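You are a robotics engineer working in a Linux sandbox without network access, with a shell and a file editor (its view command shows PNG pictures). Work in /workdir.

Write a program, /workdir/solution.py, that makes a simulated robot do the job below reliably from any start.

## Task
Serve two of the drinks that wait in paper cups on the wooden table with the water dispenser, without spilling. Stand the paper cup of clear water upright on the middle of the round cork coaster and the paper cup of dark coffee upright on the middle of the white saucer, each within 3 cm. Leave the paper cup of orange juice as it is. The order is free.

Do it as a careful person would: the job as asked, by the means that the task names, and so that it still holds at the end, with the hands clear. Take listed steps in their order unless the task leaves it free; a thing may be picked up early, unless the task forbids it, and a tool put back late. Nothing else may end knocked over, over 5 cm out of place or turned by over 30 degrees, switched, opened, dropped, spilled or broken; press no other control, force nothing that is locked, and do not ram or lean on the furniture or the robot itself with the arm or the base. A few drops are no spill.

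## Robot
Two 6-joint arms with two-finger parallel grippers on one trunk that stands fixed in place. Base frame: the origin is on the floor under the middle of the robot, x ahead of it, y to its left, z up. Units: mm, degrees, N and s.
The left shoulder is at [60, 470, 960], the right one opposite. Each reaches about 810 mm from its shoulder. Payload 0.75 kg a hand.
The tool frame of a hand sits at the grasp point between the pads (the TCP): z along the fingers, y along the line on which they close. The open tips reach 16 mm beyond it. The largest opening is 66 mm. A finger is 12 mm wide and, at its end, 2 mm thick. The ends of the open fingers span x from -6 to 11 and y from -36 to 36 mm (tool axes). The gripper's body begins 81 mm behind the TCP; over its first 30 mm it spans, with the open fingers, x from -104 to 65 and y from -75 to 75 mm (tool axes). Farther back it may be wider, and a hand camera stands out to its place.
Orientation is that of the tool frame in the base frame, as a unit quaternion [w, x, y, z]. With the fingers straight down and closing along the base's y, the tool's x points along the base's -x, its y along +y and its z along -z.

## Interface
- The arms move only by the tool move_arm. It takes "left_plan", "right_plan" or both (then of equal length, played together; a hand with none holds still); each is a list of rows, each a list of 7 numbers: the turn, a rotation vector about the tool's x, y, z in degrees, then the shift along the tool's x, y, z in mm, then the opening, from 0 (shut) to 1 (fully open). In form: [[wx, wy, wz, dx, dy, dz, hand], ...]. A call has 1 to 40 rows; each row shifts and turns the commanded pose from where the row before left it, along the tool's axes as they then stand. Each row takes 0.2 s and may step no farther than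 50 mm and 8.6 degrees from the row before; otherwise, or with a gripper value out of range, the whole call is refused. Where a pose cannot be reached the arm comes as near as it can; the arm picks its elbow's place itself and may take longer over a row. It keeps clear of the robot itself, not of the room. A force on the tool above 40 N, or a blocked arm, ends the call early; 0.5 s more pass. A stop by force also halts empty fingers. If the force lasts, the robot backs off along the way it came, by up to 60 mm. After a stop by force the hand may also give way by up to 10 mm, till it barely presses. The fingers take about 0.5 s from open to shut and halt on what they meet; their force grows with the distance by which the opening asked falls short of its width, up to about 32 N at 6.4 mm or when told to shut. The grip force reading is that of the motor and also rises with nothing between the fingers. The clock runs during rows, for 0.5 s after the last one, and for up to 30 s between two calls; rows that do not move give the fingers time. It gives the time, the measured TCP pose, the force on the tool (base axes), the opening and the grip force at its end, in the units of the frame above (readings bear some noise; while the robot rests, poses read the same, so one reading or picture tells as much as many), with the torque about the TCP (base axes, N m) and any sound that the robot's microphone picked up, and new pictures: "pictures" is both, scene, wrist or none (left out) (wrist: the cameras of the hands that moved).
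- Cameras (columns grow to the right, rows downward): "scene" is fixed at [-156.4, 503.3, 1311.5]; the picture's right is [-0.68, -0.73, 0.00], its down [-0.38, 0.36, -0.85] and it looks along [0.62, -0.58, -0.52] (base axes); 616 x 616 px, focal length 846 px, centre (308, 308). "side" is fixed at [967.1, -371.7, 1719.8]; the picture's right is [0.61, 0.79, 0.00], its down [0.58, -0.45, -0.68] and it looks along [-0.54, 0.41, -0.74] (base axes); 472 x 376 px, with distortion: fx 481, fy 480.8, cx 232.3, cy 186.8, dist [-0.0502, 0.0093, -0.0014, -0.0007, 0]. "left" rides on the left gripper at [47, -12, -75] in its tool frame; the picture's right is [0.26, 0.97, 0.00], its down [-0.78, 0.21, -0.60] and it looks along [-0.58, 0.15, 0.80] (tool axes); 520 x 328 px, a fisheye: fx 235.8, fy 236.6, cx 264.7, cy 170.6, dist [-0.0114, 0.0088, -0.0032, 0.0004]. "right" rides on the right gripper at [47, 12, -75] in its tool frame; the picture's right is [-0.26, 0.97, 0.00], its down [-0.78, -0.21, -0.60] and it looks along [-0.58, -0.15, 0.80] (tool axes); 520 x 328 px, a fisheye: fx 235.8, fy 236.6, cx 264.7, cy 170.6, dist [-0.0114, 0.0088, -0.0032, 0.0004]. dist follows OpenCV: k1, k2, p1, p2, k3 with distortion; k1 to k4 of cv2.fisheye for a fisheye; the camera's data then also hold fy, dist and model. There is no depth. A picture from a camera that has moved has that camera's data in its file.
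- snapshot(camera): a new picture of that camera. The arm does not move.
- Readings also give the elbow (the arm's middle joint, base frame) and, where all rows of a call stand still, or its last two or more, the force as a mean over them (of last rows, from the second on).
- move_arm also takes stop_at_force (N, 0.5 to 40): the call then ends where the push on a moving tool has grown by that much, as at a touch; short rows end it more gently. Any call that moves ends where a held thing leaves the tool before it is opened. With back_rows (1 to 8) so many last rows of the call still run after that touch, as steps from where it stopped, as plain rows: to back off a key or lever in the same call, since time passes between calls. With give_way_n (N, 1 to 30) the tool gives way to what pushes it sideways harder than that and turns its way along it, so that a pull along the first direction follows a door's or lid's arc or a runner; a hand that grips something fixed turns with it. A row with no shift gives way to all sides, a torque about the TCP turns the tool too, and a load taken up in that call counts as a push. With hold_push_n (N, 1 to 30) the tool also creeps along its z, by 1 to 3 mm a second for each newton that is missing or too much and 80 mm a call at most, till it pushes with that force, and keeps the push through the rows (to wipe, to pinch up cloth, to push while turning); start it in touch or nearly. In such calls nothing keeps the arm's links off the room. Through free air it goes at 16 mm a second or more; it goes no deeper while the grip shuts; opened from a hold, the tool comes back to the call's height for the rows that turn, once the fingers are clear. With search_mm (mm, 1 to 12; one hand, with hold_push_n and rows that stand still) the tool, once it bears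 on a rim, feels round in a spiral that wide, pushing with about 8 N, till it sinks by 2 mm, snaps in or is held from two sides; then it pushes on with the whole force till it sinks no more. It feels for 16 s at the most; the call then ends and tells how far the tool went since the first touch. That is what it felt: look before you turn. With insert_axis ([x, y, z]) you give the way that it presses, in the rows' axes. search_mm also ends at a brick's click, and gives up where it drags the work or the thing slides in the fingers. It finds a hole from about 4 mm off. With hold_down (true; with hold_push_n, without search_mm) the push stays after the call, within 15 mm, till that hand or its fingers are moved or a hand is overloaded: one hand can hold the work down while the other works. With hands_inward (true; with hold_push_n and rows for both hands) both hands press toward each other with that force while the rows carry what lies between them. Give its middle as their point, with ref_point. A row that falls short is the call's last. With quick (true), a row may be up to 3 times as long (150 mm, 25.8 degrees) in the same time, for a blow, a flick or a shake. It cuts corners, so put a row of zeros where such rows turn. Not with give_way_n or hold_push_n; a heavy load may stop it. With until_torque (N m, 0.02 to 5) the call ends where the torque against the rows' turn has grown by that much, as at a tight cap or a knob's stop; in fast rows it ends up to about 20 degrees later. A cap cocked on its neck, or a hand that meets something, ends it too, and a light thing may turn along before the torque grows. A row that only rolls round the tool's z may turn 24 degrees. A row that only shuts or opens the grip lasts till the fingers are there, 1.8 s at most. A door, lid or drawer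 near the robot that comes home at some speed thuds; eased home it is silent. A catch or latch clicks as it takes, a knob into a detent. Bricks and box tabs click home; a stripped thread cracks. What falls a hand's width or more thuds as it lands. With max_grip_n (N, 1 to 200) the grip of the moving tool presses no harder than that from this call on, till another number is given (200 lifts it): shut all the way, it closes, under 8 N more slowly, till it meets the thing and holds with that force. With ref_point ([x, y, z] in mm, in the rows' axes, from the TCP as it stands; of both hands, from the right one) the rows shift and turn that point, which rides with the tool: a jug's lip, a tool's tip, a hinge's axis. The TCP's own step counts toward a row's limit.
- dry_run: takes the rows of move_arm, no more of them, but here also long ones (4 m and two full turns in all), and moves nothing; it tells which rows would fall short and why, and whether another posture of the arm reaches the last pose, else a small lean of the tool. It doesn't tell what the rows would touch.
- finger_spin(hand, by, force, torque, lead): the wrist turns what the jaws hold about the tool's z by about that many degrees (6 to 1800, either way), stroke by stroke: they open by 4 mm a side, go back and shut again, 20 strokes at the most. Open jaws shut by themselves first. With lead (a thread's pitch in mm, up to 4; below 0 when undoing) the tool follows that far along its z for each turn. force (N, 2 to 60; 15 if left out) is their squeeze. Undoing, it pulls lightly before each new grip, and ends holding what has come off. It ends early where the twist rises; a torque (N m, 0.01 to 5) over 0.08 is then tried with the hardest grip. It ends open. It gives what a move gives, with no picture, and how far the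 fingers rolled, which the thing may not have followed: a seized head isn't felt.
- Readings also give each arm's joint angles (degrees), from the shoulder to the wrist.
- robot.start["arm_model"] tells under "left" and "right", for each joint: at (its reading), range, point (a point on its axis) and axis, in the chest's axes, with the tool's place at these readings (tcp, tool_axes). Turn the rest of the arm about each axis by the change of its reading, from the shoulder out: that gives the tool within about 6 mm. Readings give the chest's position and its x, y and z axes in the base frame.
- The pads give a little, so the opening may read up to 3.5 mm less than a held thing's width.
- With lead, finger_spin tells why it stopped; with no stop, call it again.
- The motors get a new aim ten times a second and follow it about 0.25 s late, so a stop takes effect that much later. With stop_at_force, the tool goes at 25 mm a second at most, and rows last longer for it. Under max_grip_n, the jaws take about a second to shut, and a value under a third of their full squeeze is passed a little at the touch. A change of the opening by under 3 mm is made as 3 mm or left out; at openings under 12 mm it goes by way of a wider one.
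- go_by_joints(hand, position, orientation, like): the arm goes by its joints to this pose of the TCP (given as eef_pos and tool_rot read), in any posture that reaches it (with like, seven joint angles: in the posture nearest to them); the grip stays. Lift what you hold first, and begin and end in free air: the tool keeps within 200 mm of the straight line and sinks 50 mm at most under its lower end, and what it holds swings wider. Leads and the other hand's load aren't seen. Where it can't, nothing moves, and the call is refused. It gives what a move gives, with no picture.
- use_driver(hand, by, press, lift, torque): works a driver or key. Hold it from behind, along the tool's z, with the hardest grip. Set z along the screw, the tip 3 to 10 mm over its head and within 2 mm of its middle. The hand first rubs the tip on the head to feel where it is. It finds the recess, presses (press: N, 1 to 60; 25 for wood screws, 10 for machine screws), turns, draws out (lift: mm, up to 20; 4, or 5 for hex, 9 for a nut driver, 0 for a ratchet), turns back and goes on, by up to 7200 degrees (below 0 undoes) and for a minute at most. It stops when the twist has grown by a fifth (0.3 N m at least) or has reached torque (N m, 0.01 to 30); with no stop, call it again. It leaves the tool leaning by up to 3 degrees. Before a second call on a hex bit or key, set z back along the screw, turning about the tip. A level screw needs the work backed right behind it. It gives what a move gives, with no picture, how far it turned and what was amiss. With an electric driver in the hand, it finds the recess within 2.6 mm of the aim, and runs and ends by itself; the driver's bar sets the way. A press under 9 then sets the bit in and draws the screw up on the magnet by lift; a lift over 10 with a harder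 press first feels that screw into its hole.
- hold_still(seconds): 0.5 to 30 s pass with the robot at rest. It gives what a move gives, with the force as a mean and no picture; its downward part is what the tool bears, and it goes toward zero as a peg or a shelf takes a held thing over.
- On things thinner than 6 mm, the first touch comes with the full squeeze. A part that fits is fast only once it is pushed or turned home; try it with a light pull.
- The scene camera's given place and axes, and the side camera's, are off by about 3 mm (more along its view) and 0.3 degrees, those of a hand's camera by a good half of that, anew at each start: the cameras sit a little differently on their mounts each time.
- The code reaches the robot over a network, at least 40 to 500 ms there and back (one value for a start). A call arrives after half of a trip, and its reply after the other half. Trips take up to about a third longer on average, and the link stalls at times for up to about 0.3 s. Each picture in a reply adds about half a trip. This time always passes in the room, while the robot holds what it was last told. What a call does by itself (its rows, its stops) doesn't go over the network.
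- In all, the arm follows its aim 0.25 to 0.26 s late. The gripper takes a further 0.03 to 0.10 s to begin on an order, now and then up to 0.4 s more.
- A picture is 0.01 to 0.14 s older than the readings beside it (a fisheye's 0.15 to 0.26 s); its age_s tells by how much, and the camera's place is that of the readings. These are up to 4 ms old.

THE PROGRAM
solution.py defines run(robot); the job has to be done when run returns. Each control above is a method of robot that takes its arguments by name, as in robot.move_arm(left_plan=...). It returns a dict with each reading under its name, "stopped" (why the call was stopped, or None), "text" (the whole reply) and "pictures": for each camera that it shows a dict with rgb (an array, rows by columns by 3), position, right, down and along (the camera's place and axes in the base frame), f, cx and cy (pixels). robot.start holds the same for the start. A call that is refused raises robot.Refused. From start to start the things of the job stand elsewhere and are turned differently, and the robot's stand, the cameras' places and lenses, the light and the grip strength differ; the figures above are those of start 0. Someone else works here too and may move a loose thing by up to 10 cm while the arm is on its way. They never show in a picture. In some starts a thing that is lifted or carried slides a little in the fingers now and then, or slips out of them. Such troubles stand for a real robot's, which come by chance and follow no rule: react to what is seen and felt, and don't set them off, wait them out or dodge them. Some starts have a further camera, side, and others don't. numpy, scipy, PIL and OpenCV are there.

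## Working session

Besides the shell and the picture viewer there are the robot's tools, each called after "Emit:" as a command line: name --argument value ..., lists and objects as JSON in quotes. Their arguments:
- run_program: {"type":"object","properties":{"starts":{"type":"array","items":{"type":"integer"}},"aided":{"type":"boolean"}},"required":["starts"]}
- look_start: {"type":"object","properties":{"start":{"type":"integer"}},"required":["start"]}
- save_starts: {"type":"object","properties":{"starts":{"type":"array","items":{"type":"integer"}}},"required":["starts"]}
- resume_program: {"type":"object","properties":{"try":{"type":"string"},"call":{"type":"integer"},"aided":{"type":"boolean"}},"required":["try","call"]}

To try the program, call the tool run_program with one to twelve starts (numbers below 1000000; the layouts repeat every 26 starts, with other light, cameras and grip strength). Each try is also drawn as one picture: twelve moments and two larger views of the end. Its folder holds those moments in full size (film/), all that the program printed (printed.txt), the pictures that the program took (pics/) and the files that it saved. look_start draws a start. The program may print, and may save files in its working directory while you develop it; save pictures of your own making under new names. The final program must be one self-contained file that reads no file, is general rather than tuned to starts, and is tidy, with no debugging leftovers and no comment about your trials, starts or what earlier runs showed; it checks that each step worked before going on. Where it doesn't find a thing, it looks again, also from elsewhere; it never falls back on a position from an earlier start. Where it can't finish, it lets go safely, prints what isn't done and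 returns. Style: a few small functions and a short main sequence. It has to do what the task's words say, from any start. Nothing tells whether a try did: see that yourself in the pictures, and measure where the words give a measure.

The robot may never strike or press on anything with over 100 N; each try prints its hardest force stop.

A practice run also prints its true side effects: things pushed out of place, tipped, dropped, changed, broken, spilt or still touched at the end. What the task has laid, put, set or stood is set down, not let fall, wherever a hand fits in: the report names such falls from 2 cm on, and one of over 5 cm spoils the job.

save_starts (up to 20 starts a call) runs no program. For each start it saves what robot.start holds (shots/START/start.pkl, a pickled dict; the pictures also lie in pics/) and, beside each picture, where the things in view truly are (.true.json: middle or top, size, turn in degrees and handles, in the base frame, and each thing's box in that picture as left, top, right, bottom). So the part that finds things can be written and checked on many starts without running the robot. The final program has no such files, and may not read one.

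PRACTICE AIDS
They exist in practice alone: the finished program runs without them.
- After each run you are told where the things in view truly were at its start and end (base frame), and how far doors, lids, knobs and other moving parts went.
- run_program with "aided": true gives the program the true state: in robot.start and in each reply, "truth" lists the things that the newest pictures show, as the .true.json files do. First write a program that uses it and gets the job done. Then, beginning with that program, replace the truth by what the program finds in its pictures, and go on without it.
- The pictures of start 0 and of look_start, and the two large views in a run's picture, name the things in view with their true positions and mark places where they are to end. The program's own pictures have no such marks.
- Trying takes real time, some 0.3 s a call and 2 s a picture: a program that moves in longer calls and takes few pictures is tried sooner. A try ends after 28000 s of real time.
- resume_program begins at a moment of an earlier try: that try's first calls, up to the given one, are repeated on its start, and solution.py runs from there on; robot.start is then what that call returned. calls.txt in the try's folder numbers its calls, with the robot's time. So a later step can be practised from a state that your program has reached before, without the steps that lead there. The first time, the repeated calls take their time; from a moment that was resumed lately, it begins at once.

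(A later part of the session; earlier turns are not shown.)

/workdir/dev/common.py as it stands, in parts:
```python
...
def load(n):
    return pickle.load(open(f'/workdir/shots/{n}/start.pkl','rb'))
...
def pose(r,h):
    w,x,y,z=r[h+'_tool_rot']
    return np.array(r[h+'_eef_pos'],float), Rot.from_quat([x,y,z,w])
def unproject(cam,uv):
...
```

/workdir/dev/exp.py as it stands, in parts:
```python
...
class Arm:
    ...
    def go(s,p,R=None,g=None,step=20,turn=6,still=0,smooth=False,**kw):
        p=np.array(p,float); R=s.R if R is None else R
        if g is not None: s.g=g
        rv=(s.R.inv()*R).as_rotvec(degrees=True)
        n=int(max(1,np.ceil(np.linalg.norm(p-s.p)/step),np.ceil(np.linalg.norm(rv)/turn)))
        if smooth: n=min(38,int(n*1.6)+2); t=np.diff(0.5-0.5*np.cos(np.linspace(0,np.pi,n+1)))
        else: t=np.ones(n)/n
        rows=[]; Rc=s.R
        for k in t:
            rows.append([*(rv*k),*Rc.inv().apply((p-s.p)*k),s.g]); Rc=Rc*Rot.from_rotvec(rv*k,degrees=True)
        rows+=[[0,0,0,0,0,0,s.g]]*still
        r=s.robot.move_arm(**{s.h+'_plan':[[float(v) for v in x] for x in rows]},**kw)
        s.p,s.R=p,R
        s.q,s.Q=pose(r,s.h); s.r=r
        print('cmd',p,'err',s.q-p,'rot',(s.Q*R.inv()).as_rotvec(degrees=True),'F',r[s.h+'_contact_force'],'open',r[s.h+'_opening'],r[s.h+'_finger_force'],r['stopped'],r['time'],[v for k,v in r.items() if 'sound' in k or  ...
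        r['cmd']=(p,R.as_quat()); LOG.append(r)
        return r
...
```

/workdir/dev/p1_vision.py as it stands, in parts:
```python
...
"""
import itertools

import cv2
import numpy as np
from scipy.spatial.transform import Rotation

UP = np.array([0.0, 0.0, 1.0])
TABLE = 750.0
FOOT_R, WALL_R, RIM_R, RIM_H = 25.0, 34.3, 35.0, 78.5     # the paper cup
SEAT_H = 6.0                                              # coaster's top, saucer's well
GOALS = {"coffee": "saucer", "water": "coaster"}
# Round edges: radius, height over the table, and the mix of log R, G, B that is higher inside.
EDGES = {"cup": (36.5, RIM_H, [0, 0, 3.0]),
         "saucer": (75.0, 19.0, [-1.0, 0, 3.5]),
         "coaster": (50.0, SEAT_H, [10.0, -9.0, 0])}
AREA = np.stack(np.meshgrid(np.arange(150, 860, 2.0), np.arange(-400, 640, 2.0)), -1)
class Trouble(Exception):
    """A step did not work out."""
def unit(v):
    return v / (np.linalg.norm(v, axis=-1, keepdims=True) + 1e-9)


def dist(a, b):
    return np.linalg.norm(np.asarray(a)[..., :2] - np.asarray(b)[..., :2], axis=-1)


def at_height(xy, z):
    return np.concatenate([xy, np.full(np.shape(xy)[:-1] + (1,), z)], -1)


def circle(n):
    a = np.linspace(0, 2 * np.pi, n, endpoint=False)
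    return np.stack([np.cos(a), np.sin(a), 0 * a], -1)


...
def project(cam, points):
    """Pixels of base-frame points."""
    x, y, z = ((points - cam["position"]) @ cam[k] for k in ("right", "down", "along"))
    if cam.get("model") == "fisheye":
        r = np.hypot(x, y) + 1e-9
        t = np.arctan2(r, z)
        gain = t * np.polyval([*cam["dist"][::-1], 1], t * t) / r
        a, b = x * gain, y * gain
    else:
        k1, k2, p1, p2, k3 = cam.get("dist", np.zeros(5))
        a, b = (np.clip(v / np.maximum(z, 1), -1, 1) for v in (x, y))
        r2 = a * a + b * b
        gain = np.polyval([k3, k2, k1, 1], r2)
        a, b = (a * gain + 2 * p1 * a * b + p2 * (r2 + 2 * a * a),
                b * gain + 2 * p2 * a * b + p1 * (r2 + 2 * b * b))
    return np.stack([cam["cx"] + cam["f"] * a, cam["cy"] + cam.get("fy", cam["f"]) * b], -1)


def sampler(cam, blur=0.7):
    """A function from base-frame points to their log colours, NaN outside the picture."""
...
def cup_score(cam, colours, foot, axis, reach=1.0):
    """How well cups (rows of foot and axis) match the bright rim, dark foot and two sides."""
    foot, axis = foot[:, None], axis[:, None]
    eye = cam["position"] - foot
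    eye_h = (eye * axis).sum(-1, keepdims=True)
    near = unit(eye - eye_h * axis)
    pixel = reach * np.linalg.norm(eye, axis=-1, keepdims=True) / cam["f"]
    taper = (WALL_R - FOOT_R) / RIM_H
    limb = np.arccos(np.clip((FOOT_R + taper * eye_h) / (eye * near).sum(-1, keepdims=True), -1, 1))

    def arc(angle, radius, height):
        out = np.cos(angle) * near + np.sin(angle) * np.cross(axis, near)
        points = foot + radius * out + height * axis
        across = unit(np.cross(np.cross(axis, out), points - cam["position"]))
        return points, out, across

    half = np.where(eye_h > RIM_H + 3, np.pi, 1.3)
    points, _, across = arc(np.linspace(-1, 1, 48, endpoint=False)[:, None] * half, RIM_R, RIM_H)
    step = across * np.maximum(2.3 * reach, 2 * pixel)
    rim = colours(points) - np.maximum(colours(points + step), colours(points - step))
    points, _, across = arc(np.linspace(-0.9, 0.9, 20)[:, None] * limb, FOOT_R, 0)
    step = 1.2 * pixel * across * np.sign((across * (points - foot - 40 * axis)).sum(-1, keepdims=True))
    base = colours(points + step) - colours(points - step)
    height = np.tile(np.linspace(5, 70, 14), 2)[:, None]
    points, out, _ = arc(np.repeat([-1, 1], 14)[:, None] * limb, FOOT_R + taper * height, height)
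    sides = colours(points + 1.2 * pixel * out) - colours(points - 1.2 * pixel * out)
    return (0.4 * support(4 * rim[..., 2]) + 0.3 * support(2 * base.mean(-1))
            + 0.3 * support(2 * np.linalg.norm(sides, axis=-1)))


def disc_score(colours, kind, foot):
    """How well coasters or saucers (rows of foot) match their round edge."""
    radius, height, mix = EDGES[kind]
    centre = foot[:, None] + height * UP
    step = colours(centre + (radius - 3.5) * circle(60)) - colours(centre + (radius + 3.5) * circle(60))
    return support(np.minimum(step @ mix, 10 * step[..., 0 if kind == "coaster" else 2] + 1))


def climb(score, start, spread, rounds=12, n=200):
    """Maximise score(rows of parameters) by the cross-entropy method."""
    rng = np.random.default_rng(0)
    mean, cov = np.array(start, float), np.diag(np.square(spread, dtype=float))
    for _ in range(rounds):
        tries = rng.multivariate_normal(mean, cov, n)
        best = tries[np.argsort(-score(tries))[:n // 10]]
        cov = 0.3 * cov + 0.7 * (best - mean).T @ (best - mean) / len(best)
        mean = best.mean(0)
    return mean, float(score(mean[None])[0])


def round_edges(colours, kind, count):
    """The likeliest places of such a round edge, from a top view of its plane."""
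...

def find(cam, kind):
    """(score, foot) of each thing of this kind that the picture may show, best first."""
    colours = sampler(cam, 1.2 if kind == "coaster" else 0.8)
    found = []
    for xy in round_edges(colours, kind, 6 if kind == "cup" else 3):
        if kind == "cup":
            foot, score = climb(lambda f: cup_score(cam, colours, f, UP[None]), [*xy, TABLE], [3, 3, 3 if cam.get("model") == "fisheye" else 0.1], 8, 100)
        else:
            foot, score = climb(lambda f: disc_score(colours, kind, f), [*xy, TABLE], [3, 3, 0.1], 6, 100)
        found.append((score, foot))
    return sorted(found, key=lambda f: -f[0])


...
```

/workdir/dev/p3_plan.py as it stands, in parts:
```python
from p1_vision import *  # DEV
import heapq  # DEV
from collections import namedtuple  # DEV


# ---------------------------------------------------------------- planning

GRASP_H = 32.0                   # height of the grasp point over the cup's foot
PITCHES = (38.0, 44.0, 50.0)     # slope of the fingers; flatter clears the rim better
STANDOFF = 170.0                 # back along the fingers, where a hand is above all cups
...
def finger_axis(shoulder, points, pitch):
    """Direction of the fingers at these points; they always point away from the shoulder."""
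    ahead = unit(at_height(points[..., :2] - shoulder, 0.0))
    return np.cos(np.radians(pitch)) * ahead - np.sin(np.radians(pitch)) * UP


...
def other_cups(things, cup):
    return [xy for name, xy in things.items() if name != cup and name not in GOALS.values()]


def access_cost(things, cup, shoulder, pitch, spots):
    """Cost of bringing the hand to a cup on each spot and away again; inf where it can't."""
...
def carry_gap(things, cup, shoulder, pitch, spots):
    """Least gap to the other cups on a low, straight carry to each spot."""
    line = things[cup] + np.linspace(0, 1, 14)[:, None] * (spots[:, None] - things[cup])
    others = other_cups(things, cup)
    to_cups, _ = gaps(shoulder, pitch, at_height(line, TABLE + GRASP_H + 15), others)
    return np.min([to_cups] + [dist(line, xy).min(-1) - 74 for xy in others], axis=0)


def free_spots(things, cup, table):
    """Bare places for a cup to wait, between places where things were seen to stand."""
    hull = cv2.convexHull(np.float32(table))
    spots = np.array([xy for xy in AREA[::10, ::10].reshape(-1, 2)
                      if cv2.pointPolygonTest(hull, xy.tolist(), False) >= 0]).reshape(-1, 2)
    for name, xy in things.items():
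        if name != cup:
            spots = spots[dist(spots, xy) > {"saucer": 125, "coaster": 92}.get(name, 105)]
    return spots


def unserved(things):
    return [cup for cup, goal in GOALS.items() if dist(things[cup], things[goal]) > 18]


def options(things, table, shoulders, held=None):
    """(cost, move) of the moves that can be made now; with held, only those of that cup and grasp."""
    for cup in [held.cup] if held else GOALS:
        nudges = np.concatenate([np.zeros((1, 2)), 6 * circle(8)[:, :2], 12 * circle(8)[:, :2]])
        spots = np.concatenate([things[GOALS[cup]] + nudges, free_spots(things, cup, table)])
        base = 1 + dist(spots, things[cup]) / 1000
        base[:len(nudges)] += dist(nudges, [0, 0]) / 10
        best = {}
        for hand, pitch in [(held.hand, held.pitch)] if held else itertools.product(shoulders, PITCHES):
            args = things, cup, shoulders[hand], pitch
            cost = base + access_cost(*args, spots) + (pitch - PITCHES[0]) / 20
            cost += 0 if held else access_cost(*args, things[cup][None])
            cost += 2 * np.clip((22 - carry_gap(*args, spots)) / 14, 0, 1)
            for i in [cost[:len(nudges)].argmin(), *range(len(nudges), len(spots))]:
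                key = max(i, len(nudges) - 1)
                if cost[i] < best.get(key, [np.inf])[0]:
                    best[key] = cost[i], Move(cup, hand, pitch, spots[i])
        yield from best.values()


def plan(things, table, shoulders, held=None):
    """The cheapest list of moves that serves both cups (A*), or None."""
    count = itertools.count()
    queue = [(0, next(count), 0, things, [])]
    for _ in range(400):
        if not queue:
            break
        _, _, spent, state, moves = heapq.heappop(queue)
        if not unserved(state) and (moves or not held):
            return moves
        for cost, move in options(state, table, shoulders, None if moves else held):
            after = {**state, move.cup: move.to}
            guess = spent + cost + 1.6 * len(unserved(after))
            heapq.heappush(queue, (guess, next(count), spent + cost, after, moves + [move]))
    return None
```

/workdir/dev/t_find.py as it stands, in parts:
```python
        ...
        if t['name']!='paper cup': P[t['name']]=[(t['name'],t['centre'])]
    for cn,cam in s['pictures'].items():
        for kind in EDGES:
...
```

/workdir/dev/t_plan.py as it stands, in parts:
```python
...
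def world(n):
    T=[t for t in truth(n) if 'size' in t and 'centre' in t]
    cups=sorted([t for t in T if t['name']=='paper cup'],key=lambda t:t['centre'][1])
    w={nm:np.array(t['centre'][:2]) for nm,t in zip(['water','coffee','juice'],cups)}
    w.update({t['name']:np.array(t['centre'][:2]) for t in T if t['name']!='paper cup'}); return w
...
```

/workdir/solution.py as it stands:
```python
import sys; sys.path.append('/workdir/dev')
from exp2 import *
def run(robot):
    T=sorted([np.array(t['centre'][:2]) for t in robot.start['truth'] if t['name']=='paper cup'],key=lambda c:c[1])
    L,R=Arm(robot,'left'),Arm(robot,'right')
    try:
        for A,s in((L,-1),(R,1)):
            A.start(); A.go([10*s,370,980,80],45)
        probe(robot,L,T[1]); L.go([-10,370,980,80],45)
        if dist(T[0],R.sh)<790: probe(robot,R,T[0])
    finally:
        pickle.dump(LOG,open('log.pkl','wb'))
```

```bash
cd /workdir/dev; python3 - <<'EOF'
s=open('p1_vision.py').read()
s=s.replace('''import itertools

import cv2''','''import heapq
import itertools
from collections import Counter, namedtuple

import cv2''')
s=s.replace('''SEAT_H = 6.0                                              # coaster's top, saucer's well
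GOALS = {"coffee": "saucer", "water": "coaster"}
''','''TAPER = (WALL_R - FOOT_R) / RIM_H
SEAT_H = 6.0                                              # coaster's top, saucer's well
GOALS = {"coffee": "saucer", "water": "coaster"}
KINDS = {"saucer": "saucer", "coaster": "coaster", "water": "cup", "coffee": "cup", "juice": "cup"}
''')
s=s.replace('''EDGES = {"cup": (36.5, RIM_H, [0, 0, 3.0]),
         "saucer": (75.0, 19.0, [-1.0, 0, 3.5]),
         "coaster": (50.0, SEAT_H, [10.0, -9.0, 0])}''','''EDGES = {"saucer": (75.0, 19.0, [-1.0, 0, 3.5]),
         "coaster": (50.0, SEAT_H, [10.0, -9.0, 0]),
         "cup": (36.5, RIM_H, [0, 0, 3.0])}''')
s=s.replace('''    taper = (WALL_R - FOOT_R) / RIM_H
''','').replace('taper * ','TAPER * ')
a=s.index('def find(cam, kind)')
s=s[:a]+'''def find(cam, kind, hints=()):
    """(score, foot) of each thing of this kind that the picture may show, best first."""
    colours = sampler(cam, 1.2 if kind == "coaster" else 0.8)
    spread = [3, 3, 3 if cam.get("model") == "fisheye" and kind == "cup" else 0.1]

    def score(feet):
        return cup_score(cam, colours, feet, UP[None]) if kind == "cup" else disc_score(colours, kind, feet)
    places = [*round_edges(colours, kind, 6 if kind == "cup" else 3), *hints]
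    return sorted((climb(score, [*xy, TABLE], spread, 8, 100) for xy in places), key=lambda f: -f[0])


def drink(cam, foot):
    """What a cup holds, by the colours in its mouth against its white rim; None if unclear."""
    colours = sampler(cam)
    mouth = foot + RIM_H * UP
    rim = colours(mouth + RIM_R * circle(48))
    if np.isnan(rim).mean() > 0.5:
        return None
    inside = colours(np.concatenate([mouth + r * circle(2 * r) for r in range(4, 31, 3)]))
    inside -= np.nanmedian(rim, axis=0)
    warmth, light = inside[:, 0] - inside[:, 2], inside.mean(1)
    if ((warmth > 0.6) & (inside[:, 0] > -0.8)).mean() > 0.1:
        return "juice"
    if ((warmth > 0.05) & (light < -0.9)).mean() > 0.035:
        return "coffee"
    return "water" if ((warmth < -0.06) & (light > -1.1)).mean() > 0.35 else None


def grid(*ranges):
    return np.stack(np.meshgrid(*ranges), -1).reshape(-1, len(ranges))


def fit_cup(cam, foot, reach):
    """(score, foot, axis) of the cup that a close picture shows within reach of this foot."""
    middle = foot + 40 * UP
    along = unit(middle - cam["position"])
    across = unit(np.cross(along, UP))

    def cups(rows):
        axis = unit(UP + at_height(np.radians(rows[:, 3:]), 0.0))
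        return middle + rows[:, :3] @ [across, np.cross(across, along), along] - 40 * axis, axis
    rough, fine = sampler(cam, 1.6), sampler(cam)
    steps = np.arange(-reach, reach + 1, 3.0)
    rows = grid(steps, steps, np.array([-1, 0, 1]) * min(reach, 15), [0], [0])
    best = rows[cup_score(cam, rough, *cups(rows), 1.8).argmax()]
    _, best = climb(lambda r: cup_score(cam, rough, *cups(r), 1.5), best, [2, 2, 6, 4, 4], 8, 300)
    score, best = climb(lambda r: cup_score(cam, fine, *cups(r)), best, [1, 1, 2, 1.5, 1.5], 12, 300)
    feet, axes = cups(best[None])
    return score, feet[0], axes[0]


def fit_disc(cam, kind, foot, reach):
    """(score, foot) of the coaster or saucer that a close picture shows within reach of this foot."""
    colours = sampler(cam, 1.2)
    steps = np.arange(-reach, reach + 1, 3.0)
    rows = foot + grid(steps, steps, [-8, -4, 0, 4, 8])
    best = rows[disc_score(colours, kind, rows).argmax()]
    return climb(lambda r: disc_score(colours, kind, r), best, [2, 2, 2])


def slide(first, now, foot):
    """(match, mm) by which a held cup's print has slid up between two pictures of the hand."""
    near = unit(at_height((first["position"] - foot)[:2], 0.0))
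    angle, height = grid(np.linspace(-0.6, 0.6, 21), np.arange(-3, 45.0)).T[..., None]
    out = np.cos(angle) * near + np.sin(angle) * np.cross(UP, near)
    wall = foot + (FOOT_R + TAPER * height) * out + height * UP
    slides = np.arange(-25, 25, 0.25)
    before = sampler(first)(wall).mean(-1)
    after = sampler({**first, "rgb": now["rgb"]})(wall + slides[:, None, None] * UP).mean(-1)
    before, after = (unit(np.nan_to_num(v - np.nanmean(v, -1, keepdims=True))) for v in (before, after))
    match = after @ before
    return match.max(), slides[match.argmax()]
'''
s=s.replace('''"""Maximise score(rows of parameters) by the cross-entropy method."""''','''"""(score, parameters) at the maximum of score(rows of parameters), by the cross-entropy method."""''')
s=s.replace("return mean, float(score(mean[None])[0])","return float(score(mean[None])[0]), mean")
open('p1_vision.py','w').write(s)

s=open('p3_plan.py').read()
s=s.replace('''from p1_vision import *  # DEV
import heapq  # DEV
from collections import namedtuple  # DEV
''','''from p2_world import *  # DEV
''')
s=s.replace('name != cup and name not in GOALS.values()','name != cup and KINDS[name] == "cup"')
s=s.replace('def free_spots(things, cup, table):','def free_spots(things, cup, places):').replace('np.float32(table)','np.float32(places)')
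s=s.replace('def options(things, table, shoulders, held=None):','def options(table, things, shoulders, held):').replace('free_spots(things, cup, table)','free_spots(things, cup, table.places)')
s=s.replace('''cost = base + access_cost(*args, spots) + (pitch - PITCHES[0]) / 20
''','''cost = base + access_cost(*args, spots) + (pitch - PITCHES[0]) / 20 + table.setbacks[cup, hand, pitch]
''')
s=s.replace('def plan(things, table, shoulders, held=None):','def plan(table, shoulders, held=None):').replace('(0, next(count), 0, things, [])','(0, next(count), 0, table.things, [])').replace('options(state, table, shoulders,','options(table, state, shoulders,')
open('p3_plan.py','w').write(s)
EOF
cat > p2_world.py <<'EOF'
from p1_vision import *  # DEV


# ---------------------------------------------------------------- keeping track

SURE = {"saucer": 0.55, "coaster": 0.56, "cup": 0.45}      # scores that show a thing in a new place
LIKELY = 0.35                                              # and in its old place


class Table:
    """Where the things stand, in the scene camera's measure."""

    def __init__(self, robot):
        self.robot = robot
        self.fixed = [name for name in ("scene", "side") if name in robot.start["pictures"]]
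        self.things, self.places, self.shifts, self.setbacks = {}, [], {}, Counter()

    def floor(self, xy):
        """Height of what a cup stands on at this place."""
        seats = [goal for goal in GOALS.values() if goal in self.things]
        return TABLE + SEAT_H * any(dist(xy, self.things[seat]) < EDGES[seat][0] for seat in seats)

    def sightings(self, cam, shift):
        """Where a picture shows each thing; one that is known can't have gone far."""
        seen = {}
        for kind in EDGES:
            known = {name: xy - shift for name, xy in self.things.items() if KINDS[name] == kind}
            for score, foot in find(cam, kind, known.values()):
                name = next((name for name in known if dist(known[name], foot) < 25), None)
                if not name and score > SURE[kind]:
                    name = drink(cam, foot) if kind == "cup" else kind
                if name and score > LIKELY and dist(known.get(name, foot), foot) < 150:
                    if kind == "cup" and cam.get("model") != "fisheye":
                        eye = cam["position"] - foot
                        foot = foot + eye / eye[2] * (self.floor(foot[:2] + shift) - TABLE)
                    if name not in seen: log("   ", name, foot[:2], round(score, 2), end=";")  # DEV
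                    seen.setdefault(name, foot[:2])
        log()  # DEV
        return seen

    def look(self, cameras, held=None):
        """Take new pictures, the earlier cameras counting first; gives the names seen."""
        fresh = {}
        for camera in cameras:
            shift = self.shifts.get(camera, np.zeros(2))
            log("  look", camera, end=":")  # DEV
            seen = self.sightings(self.robot.snapshot(camera=camera)["pictures"][camera], shift)
            seen.pop(held, None)
            common = [fresh[name] - seen[name] for name in seen if name in fresh]
            if len(common) > 1:
                shift = self.shifts[camera] = np.median(common, axis=0)
            for name, xy in seen.items():
                rivals = [fresh[other] for other in fresh if KINDS[other] == KINDS[name]]
                if all(dist(xy + shift, rival) > 60 for rival in rivals):
                    fresh.setdefault(name, xy + shift)
        self.things.update(fresh)
        self.places += fresh.values()
        return set(fresh)

    def changed(self, held=None):
        """Whether the fixed cameras show that something has been moved."""
        before = dict(self.things)
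        return any(dist(self.things[name], before.get(name, self.things[name])) > 14
                   for name in self.look(self.fixed, held))
EOF
cat > p4_act.py <<'EOF'
from p3_plan import *  # DEV


# ---------------------------------------------------------------- moving

FAST, SLOW, GENTLE = 45.0, 14.0, 8.0      # mm a row: in free air, near things, with a drink
OVERHEAD = 950.0                          # a height at which a hand passes over everything
PARK = (10, 370)                          # degrees inward and mm from the shoulder
LOOKOUTS = ((30, 450), (50, 520), (-12, 430))
GRIP_N = 6.0
CLEAR = 14.0                              # of a carried cup over what it passes


class Hand:
    """One arm. Its fingers point away from the shoulder, which keeps the wrist from flipping."""

    def __init__(self, robot, name):
        self.robot, self.name, self.grip = robot, name, 1.0
        self.shoulder = np.add(robot.start["arm_model"][name]["point"][1], robot.start["chest position"])[:2]
        self.leans = []                   # the true vertical as its camera saw it, in the facing frame
        self.read(robot.start, True)

    def read(self, reply, aim_too):
        self.at, self.opening = np.array(reply[self.name + "_eef_pos"]), reply[self.name + "_opening"]
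        if aim_too:
            self.aim, self.turn = self.at, Rotation.from_quat(np.roll(reply[self.name + "_tool_rot"], -1))

    def facing(self, point):
        x, y = point[:2] - self.shoulder
        return Rotation.from_rotvec(np.arctan2(y, x) * UP)

    def levelling(self):
        """The turn from the hand's read attitude to its true one, in the facing frame."""
        return Rotation.from_rotvec(np.cross(np.median(self.leans or [UP], axis=0), UP))

    def attitude(self, pitch):
        """The attitude that gives the fingers this true slope, with the pads level."""
        roll, tip, _ = self.levelling().as_rotvec(degrees=True)
        return Rotation.from_euler("YZ", [90 + pitch - tip, -roll / np.cos(np.radians(pitch))], degrees=True)

    def move(self, aim, attitude=None, speed=SLOW, rest=1, **options):
        """Take the commanded pose there on a straight line, easing in and out."""
        first, start = self.facing(self.aim).inv() * self.turn, self.aim
        swing = (first.inv() * (first if attitude is None else attitude)).as_rotvec()
        angle = np.linalg.norm(swing) + (self.facing(aim) * self.facing(start).inv()).magnitude()
        count = min(int(1.6 * max(np.linalg.norm(aim - start) / speed, np.degrees(angle) / 6)) + 2, 40 - rest)
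        rows = []
        for share in [*(1 - np.cos(np.linspace(0, np.pi, count + 1)[1:])) / 2] + [1] * rest:
            point = start + share * (aim - start)
            turn = self.facing(point) * first * Rotation.from_rotvec(share * swing)
            step = (self.turn.inv() * turn).as_rotvec(degrees=True), self.turn.inv().apply(point - self.aim)
            rows.append([*np.concatenate(step).tolist(), self.grip])
            self.aim, self.turn = point, turn
        reply = self.robot.move_arm(**{self.name + "_plan": rows}, **options)
        self.read(reply, reply["stopped"] or "short by" in reply["text"])
        if reply["stopped"]:
            raise Trouble(f"the {self.name} arm stopped: {reply['stopped']}")

    def steer(self, target, attitude=None, speed=SLOW):
        """Move by what the readings lack, since the soft joints trail their command."""
        self.move(self.aim + target - self.at, attitude, speed)

    def hover(self, inward, radius):
        """Wait high over the table, fingers down."""
        heading = np.radians(inward) * -np.sign(self.shoulder[1])
        aim = at_height(self.shoulder + radius * np.array([np.cos(heading), np.sin(heading)]), OVERHEAD + 30)
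        if np.linalg.norm(aim - self.aim) > 1:
            self.leans = []
            self.move(aim, self.attitude(80), FAST)

    def view(self):
        """A picture of the hand's camera, its pose turned level about the grasp point."""
        cam = self.robot.snapshot(camera=self.name)["pictures"][self.name]
        level = self.facing(self.at) * self.levelling() * self.facing(self.at).inv()
        return {**cam, **{axis: level.apply(cam[axis]) for axis in ("right", "down", "along")},
                "position": self.at + level.apply(cam["position"] - self.at)}

    def sight_cup(self, foot, reach):
        """The foot of the cup ahead, in the hand's own measure; its axis tells the true vertical."""
        score, foot, axis = fit_cup(self.view(), foot, reach)
        if score < 0.45:
            log("  cup fit", score)  # DEV
            raise Trouble("the cup is not where it was")
        unlevel = (self.facing(self.at) * self.levelling()).inv()
        middle = unlevel.apply(foot + 40 * axis - self.at)
        self.leans.append(unlevel.apply(axis))
        log("  cup fit %.2f" % score, "foot-tcp", self.levelling().apply(middle) - 40 * UP, "lean", np.degrees(self.leans[-1][:2]))  # DEV
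        return self.at + (self.facing(self.at) * self.levelling()).apply(middle) - 40 * UP


class Hold:
    """A cup in a hand, watched for sliding."""

    def __init__(self, hand, foot, place):
        self.hand, self.first, self.first_foot, self.slid = hand, hand.view(), foot, 0.0
        inward = hand.facing(hand.at).inv()
        self.below, self.error = inward.apply(foot - hand.at), inward.apply(foot - place)

    def foot(self):
        """The cup's foot, in the hand's own measure."""
        return self.hand.at + self.hand.facing(self.hand.at).apply(self.below) + self.slid * UP

    def own(self, place):
        """A place of the table in the hand's own measure."""
        return place + self.hand.facing(place).apply(self.error)

    def place(self):
        """The place of the table that the cup is at."""
        return self.foot() - self.hand.facing(self.hand.at).apply(self.error)

    def check(self):
        """A new picture, if it shows the cup still in the fingers."""
        cam = self.hand.view()
        match, self.slid = slide(self.first, cam, self.first_foot)
        log("  hold match %.2f slid %.2f" % (match, self.slid), "open", self.hand.opening, "place", self.place())  # DEV
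        if self.hand.opening < 25:
            raise Trouble("the cup slipped out of the fingers")
        return cam

    def bring(self, foot):
        self.hand.steer(self.hand.at + foot - self.foot(), speed=GENTLE)
        return self.check()

    def rise(self, height):
        """Lift the cup till its foot is about this high over the table."""
        for _ in range(5):
            lack = TABLE + height - self.place()[2]
            if lack < 3:
                return
            self.bring(self.foot() + lack * UP)
        raise Trouble("the cup does not rise")


# ---------------------------------------------------------------- the job

def survey(table, hands):
    """Clear the view and find everything, from elsewhere if need be; gives what stays unseen."""
    for hand in hands.values():
        hand.hover(*PARK)
    wanted = {*GOALS, *GOALS.values()} if table.things else set(KINDS)
    wanted -= table.look(table.fixed)
    for hand in hands.values():
        for lookout in (PARK, *LOOKOUTS):
            if wanted:
                hand.hover(*lookout)
                wanted -= table.look([*table.fixed, hand.name])
        hand.hover(*PARK)
    return wanted - {"juice"}


def pick(hand, table, move):
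    """Slide the open fingers round the cup, steering by the hand's camera, and close them gently."""
    xy = table.things[move.cup]
    place = foot = at_height(xy, table.floor(xy))

    def station(back):
        axis = finger_axis(hand.shoulder, foot, move.pitch)
        return foot + GRASP_H * UP - 4 * unit(axis * [1, 1, 0]) - back * axis
    hand.move(at_height(station(STANDOFF)[:2], OVERHEAD), hand.attitude(move.pitch), FAST)
    hand.move(station(STANDOFF))
    for back, reach in ((120, 48), (80, 15), (45, 9), (22, 6), (0, 6)):
        if back in (120, 45) and table.changed():
            raise Trouble("something has been moved")
        foot = hand.sight_cup(foot, reach)
        for _ in range(3 if back < 45 else 0):
            aside = hand.facing(hand.at).inv().apply(foot - hand.at)[1]
            if abs(aside) > 1.5:
                hand.steer(hand.at + hand.facing(hand.at).apply([0, aside, 0]))
        hand.steer(station(back), hand.attitude(move.pitch))
    foot = hand.sight_cup(foot, 6)
    if np.linalg.norm(station(0) - hand.at) > 11:
        raise Trouble("the fingers did not get round the cup")
    hand.grip = 0.0
    hand.move(hand.aim, rest=10, max_grip_n=GRIP_N)
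    if not 25 < hand.opening < 62:
        raise Trouble("the fingers did not get hold of the cup")
    return Hold(hand, foot, place)


def carry_height(things, move, shoulder, end):
    """How high the cup's foot has to be on its way to this place."""
    if carry_gap(things, move.cup, shoulder, move.pitch, end[None])[0] < 8:
        return RIM_H + 2 * SEAT_H + CLEAR
    over_saucer = dist(np.linspace(things[move.cup], end), things["saucer"]).min() < 125
    return CLEAR + (EDGES["saucer"][1] if over_saucer else SEAT_H)


def carry(hold, table, move, shoulders):
    """Carry the cup low and in short legs, minding moved things; gives the move as it ended."""
    for _ in range(12):
        here = hold.place()[:2]
        left = dist(here, move.to)
        if left < 12:
            return move
        end = here + (move.to - here) / np.ceil(left / 110)
        hold.rise(carry_height(table.things, move, hold.hand.shoulder, end))
        hold.bring(at_height(hold.own(at_height(end, TABLE))[:2], hold.foot()[2]))
        table.things[move.cup] = hold.place()[:2]
        if table.changed(move.cup):
            move = (plan(table, shoulders, move) or [move])[0]
            log("  replan", move)  # DEV
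    raise Trouble("the cup does not get there")


def centre(hold, table, move):
    """Bring the cup over its coaster or saucer as the hand's camera sees that."""
    goal = GOALS[move.cup]
    guess = hold.own(at_height(table.things[goal], TABLE))
    score, seen = fit_disc(hold.check(), goal, guess, 36)
    log("  disc %.2f" % score, "seen-guess", hold.hand.facing(guess).inv().apply(seen - guess), "seen-foot", (seen - hold.foot()))  # DEV
    if score > 0.25:
        hold.error = hold.error + hold.hand.facing(guess).inv().apply(seen - guess)
        hold.bring(at_height(hold.own(at_height(move.to, TABLE))[:2], hold.foot()[2]))


def set_down(hold, table):
    """Lower the cup till it is seen to stand: its print then slides up in the fingers."""
    xy = hold.foot()[:2]
    floor = table.floor(hold.place())
    for _ in range(16):
        slid, gap = hold.slid, hold.place()[2] - floor
        hold.bring(at_height(xy, hold.foot()[2] - np.clip(0.6 * (gap - 4), 3, 40)))
        if hold.slid > slid + 0.9 and gap < 20 or gap < -15:
            return
    raise Trouble("the cup does not come down")


def withdraw(hand, pitch):
    """Open the fingers and draw them back the way they point, then up."""
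    if hand.grip < 1:
        hand.grip = 1.0
        hand.move(hand.aim, rest=3)
    height = hand.at[2] - TABLE - GRASP_H
    back = max(0.0, STANDOFF - height / np.sin(np.radians(pitch)))
    hand.move(hand.at + 6 * UP)
    hand.move(hand.aim - back * finger_axis(hand.shoulder, hand.aim, pitch))
    hand.move(at_height(hand.aim[:2], OVERHEAD), speed=FAST)


def shift_cup(hand, table, move, shoulders):
    """One planned move: pick the cup up, carry it and stand it down."""
    hold = pick(hand, table, move)
    move = carry(hold, table, move, shoulders)
    if dist(move.to, table.things[GOALS[move.cup]]) < 20:
        centre(hold, table, move)
    set_down(hold, table)
    table.things[move.cup] = hold.place()[:2]


def run(robot):
    hands = {name: Hand(robot, name) for name in ("left", "right")}
    shoulders = {name: hand.shoulder for name, hand in hands.items()}
    table = Table(robot)
    for attempts_left in range(10, -1, -1):
        unseen = survey(table, hands)
        moves = None if unseen else plan(table, shoulders)
        log("PLAN", moves, "unseen", unseen)  # DEV
        if not moves or not attempts_left:
            break
        move = moves[0]
        try:
            shift_cup(hands[move.hand], table, move, shoulders)
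        except Trouble as trouble:
            print(f"Moving the {move.cup}: {trouble}.")
            table.setbacks[move[:3]] += 0.25
        withdraw(hands[move.hand], move.pitch)
    if unseen:
        print("Not done: can't find the", " or the ".join(sorted(unseen)))
    else:
        for cup in GOALS:
            print(f"The {cup} is{' not' * (cup in unserved(table.things))} on the {GOALS[cup]}.")
EOF
python3 - <<'EOF'
s=open('/workdir/dev/p1_vision.py').read()
s=s.replace("from scipy.spatial.transform import Rotation\n","from scipy.spatial.transform import Rotation\nfrom devlog import log  # DEV\n")
open('/workdir/dev/p1_vision.py','w').write(s)
EOF
cat > devlog.py <<'EOF'
import numpy as np, pickle, time
np.set_printoptions(suppress=True, precision=1, linewidth=200)
OUT=[None]
def log(*a,**k):
    if OUT[0] is None: OUT[0]=open('log.txt','w')
    print(*a,**k,file=OUT[0],flush=True)
class Spy:
    """Wraps the robot: logs calls and true state; strips the truth from what the program gets."""
    def __init__(s,robot):
        s.robot=robot; s.start={k:v for k,v in robot.start.items() if k!='truth'}; s.Refused=robot.Refused; s.calls=[('start',{},robot.start)]; s.last={}
        s.truth(robot.start)
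    def truth(s,r):
        o=[]
        for t in r.get('truth') or []:
            if 'centre' not in t or 'size' not in t: continue
            v=(tuple(t['centre']),t.get('tilt'))
            if v not in s.last.setdefault(t['name'],[]):
                s.last[t['name']].append(v); o.append('%s %s tilt %s'%(t['name'],list(t['centre']),t.get('tilt')))
        if o: log('        TRUE',' | '.join(o))
    def __getattr__(s,name):
        def call(**k):
            r=getattr(s.robot,name)(**k); s.calls.append((name,k,r)); n=len(s.calls)-1
            if name=='move_arm':
                h='left' if 'left_plan' in k else 'right'; rows=np.array(k[h+'_plan'])
                extra=[l for l in r['text'].split('\n') if 'short' in l or 'heard' in l or 'sound' in l or 'microphone' in l]
                log('#%d t%.1f'%(n,r['time']),h[0].upper(),len(rows),'rows d',rows[:,3:6].sum(0),'at',np.array(r[h+'_eef_pos']),'open',r[h+'_opening'],r[h+'_finger_force'],'F',np.array(r[h+'_contact_force']),'j456',np.array(r[h+'_joint angles'])[4:],r['stopped'] or '',extra or '')
            elif name=='snapshot': log('#%d'%n,end='')
            s.truth(r)
            return {k:v for k,v in r.items() if k!='truth'}
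        return call
    def save(s): pickle.dump(s.calls,open('log.pkl','wb'))
EOF
cat > stub.py <<'EOF'
import sys; sys.path.append('/workdir/dev')
import p4_act, devlog
def run(robot):
    spy = devlog.Spy(robot)
    try: p4_act.run(spy)
    finally: spy.save()
EOF
cp stub.py ../solution.py
cd /tmp && python3 - <<'EOF'
import sys; sys.path.append('/workdir/dev')
from p4_act import *
from common import load
from t_plan import world
class R:
    def __init__(s,n): s.start=load(n)
    def snapshot(s,camera): return s.start
for n in list(range(26))+list(range(100,120)):
    r=R(n); t=Table(r); seen=t.look(t.fixed+['left']); w=world(n)
    e={k:int(dist(t.things[k],w[k])) if k in w else t.things[k] for k in t.things}
    if set(KINDS)-seen or max(np.max(v) for v in e.values())>16: print(n,t.fixed,set(KINDS)-seen,e)
# check attitude sign
h=Hand(r,'left'); E=Rotation.from_rotvec([6,3,0],degrees=True); h.leans=[E.inv().apply(UP)]
A=E*h.attitude(38); print(A.apply([0,1,0]),np.degrees(np.arcsin(A.apply([0,0,1])[2])),np.degrees(np.arcsin(A.apply([0,1,0])[2])))
EOF
```

```text
2 ['scene', 'side'] {'juice'} {'saucer': 7, 'coaster': 2, 'coffee': 7, 'water': 4}
3 ['scene', 'side'] set() {'saucer': 5, 'coaster': 6, 'coffee': 5, 'water': 5, 'juice': 24}
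6 ['scene', 'side'] {'juice'} {'saucer': 1, 'coaster': 1, 'coffee': 0, 'water': 1}
11 ['scene', 'side'] {'juice'} {'saucer': 13, 'coaster': 5, 'coffee': 14, 'water': 9}
12 ['scene', 'side'] {'juice'} {'saucer': 3, 'coaster': 5, 'coffee': 4, 'water': 4}
14 ['scene', 'side'] {'juice'} {'saucer': 11, 'coaster': 8, 'water': 10, 'coffee': 12}
15 ['scene', 'side'] {'juice'} {'saucer': 6, 'coaster': 5, 'coffee': 5, 'water': 4}
16 ['scene', 'side'] {'juice'} {'saucer': 0, 'coaster': 3, 'coffee': 3, 'water': 2}
17 ['scene', 'side'] set() {'saucer': 17, 'coaster': 10, 'juice': 16, 'coffee': 15, 'water': 12}
22 ['scene', 'side'] set() {'saucer': 1, 'coaster': 1, 'coffee': 1, 'water': 0, 'juice': array([657., 401.])}
105 ['scene', 'side'] {'juice'} {'saucer': 7, 'coaster': 3, 'coffee': 5, 'water': 5}
106 ['scene', 'side'] {'juice'} {'saucer': 7, 'coaster': 3, 'coffee': 5, 'water': 3}
110 ['scene', 'side'] {'juice'} {'saucer': 4, 'coaster': 2, 'water': 2, 'coffee': 3}
112 ['scene', 'side'] {'juice'} {'saucer': 5, 'coaster': 1, 'coffee': 3, 'water': 2}
114 ['scene', 'side'] set() {'saucer': 9, 'coaster': 4, 'water': 7, 'coffee': 9, 'juice': 29}
115 ['scene', 'side'] {'juice'} {'saucer': 2, 'coaster': 2, 'coffee': 2, 'water': 1}
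116 ['scene', 'side'] set() {'saucer': 2, 'coaster': 3, 'coffee': 4, 'water': 3, 'juice': 17}
118 ['scene', 'side'] {'juice'} {'saucer': 4, 'coaster': 1, 'water': 4, 'coffee': 5}
119 ['scene', 'side'] {'juice'} {'saucer': 11, 'coaster': 7, 'coffee': 10, 'water': 8}
[-0.  1. -0.] -37.773109042210024 -0.0009038047227862732
```

Emit:
run_program --starts '[1]' --aided true

```text
start 1: the program ran to its end; ended at 157 s after 114 calls; force stops 0; side effects: none; picture: runs/008_start1/film.png
truly, at the start (base frame, mm): paper cup middle [556.0, 11.0, 790.0], turned 131.0 degrees; coaster top [462.0, -52.0, 756.0], turned 143.0 degrees; paper cup middle [468.0, 175.0, 790.0], turned -177.0 degrees; saucer top [375.0, 77.0, 756.0], turned -45.0 degrees; coaster middle [462.0, -52.0, 753.0], turned 143.0 degrees; saucer middle [375.0, 77.0, 760.0], turned -45.0 degrees; paper cup middle [630.0, 374.0, 790.0], turned -45.0 degrees; hot tap lever middle [798.0, -29.0, 913.0], turned to -0.0 degrees (shut 0.0, open 13.0)
truly, at the end (base frame, mm): paper cup middle [462.0, -51.0, 796.0], turned 130.0 degrees; coaster top [462.0, -52.0, 756.0], turned 143.0 degrees; paper cup middle [372.0, 76.0, 796.0], turned 165.0 degrees; saucer top [375.0, 77.0, 756.0], turned -45.0 degrees; paper cup middle [630.0, 374.0, 790.0], turned -45.0 degrees; saucer middle [375.0, 77.0, 760.0], turned -45.0 degrees; coaster middle [462.0, -52.0, 753.0], turned 143.0 degrees
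truly, parts that move: hot tap lever turns from 0 (shut) to 13 (open) degrees: -0 at the start, -0 to -0 on the way, -0 at the end; cold tap lever turns from 0 (shut) to 13 (open) degrees: -0 at the start, -0 to -0 on the way, -0 at the end
The coffee is on the saucer.
The water is on the coaster.
```

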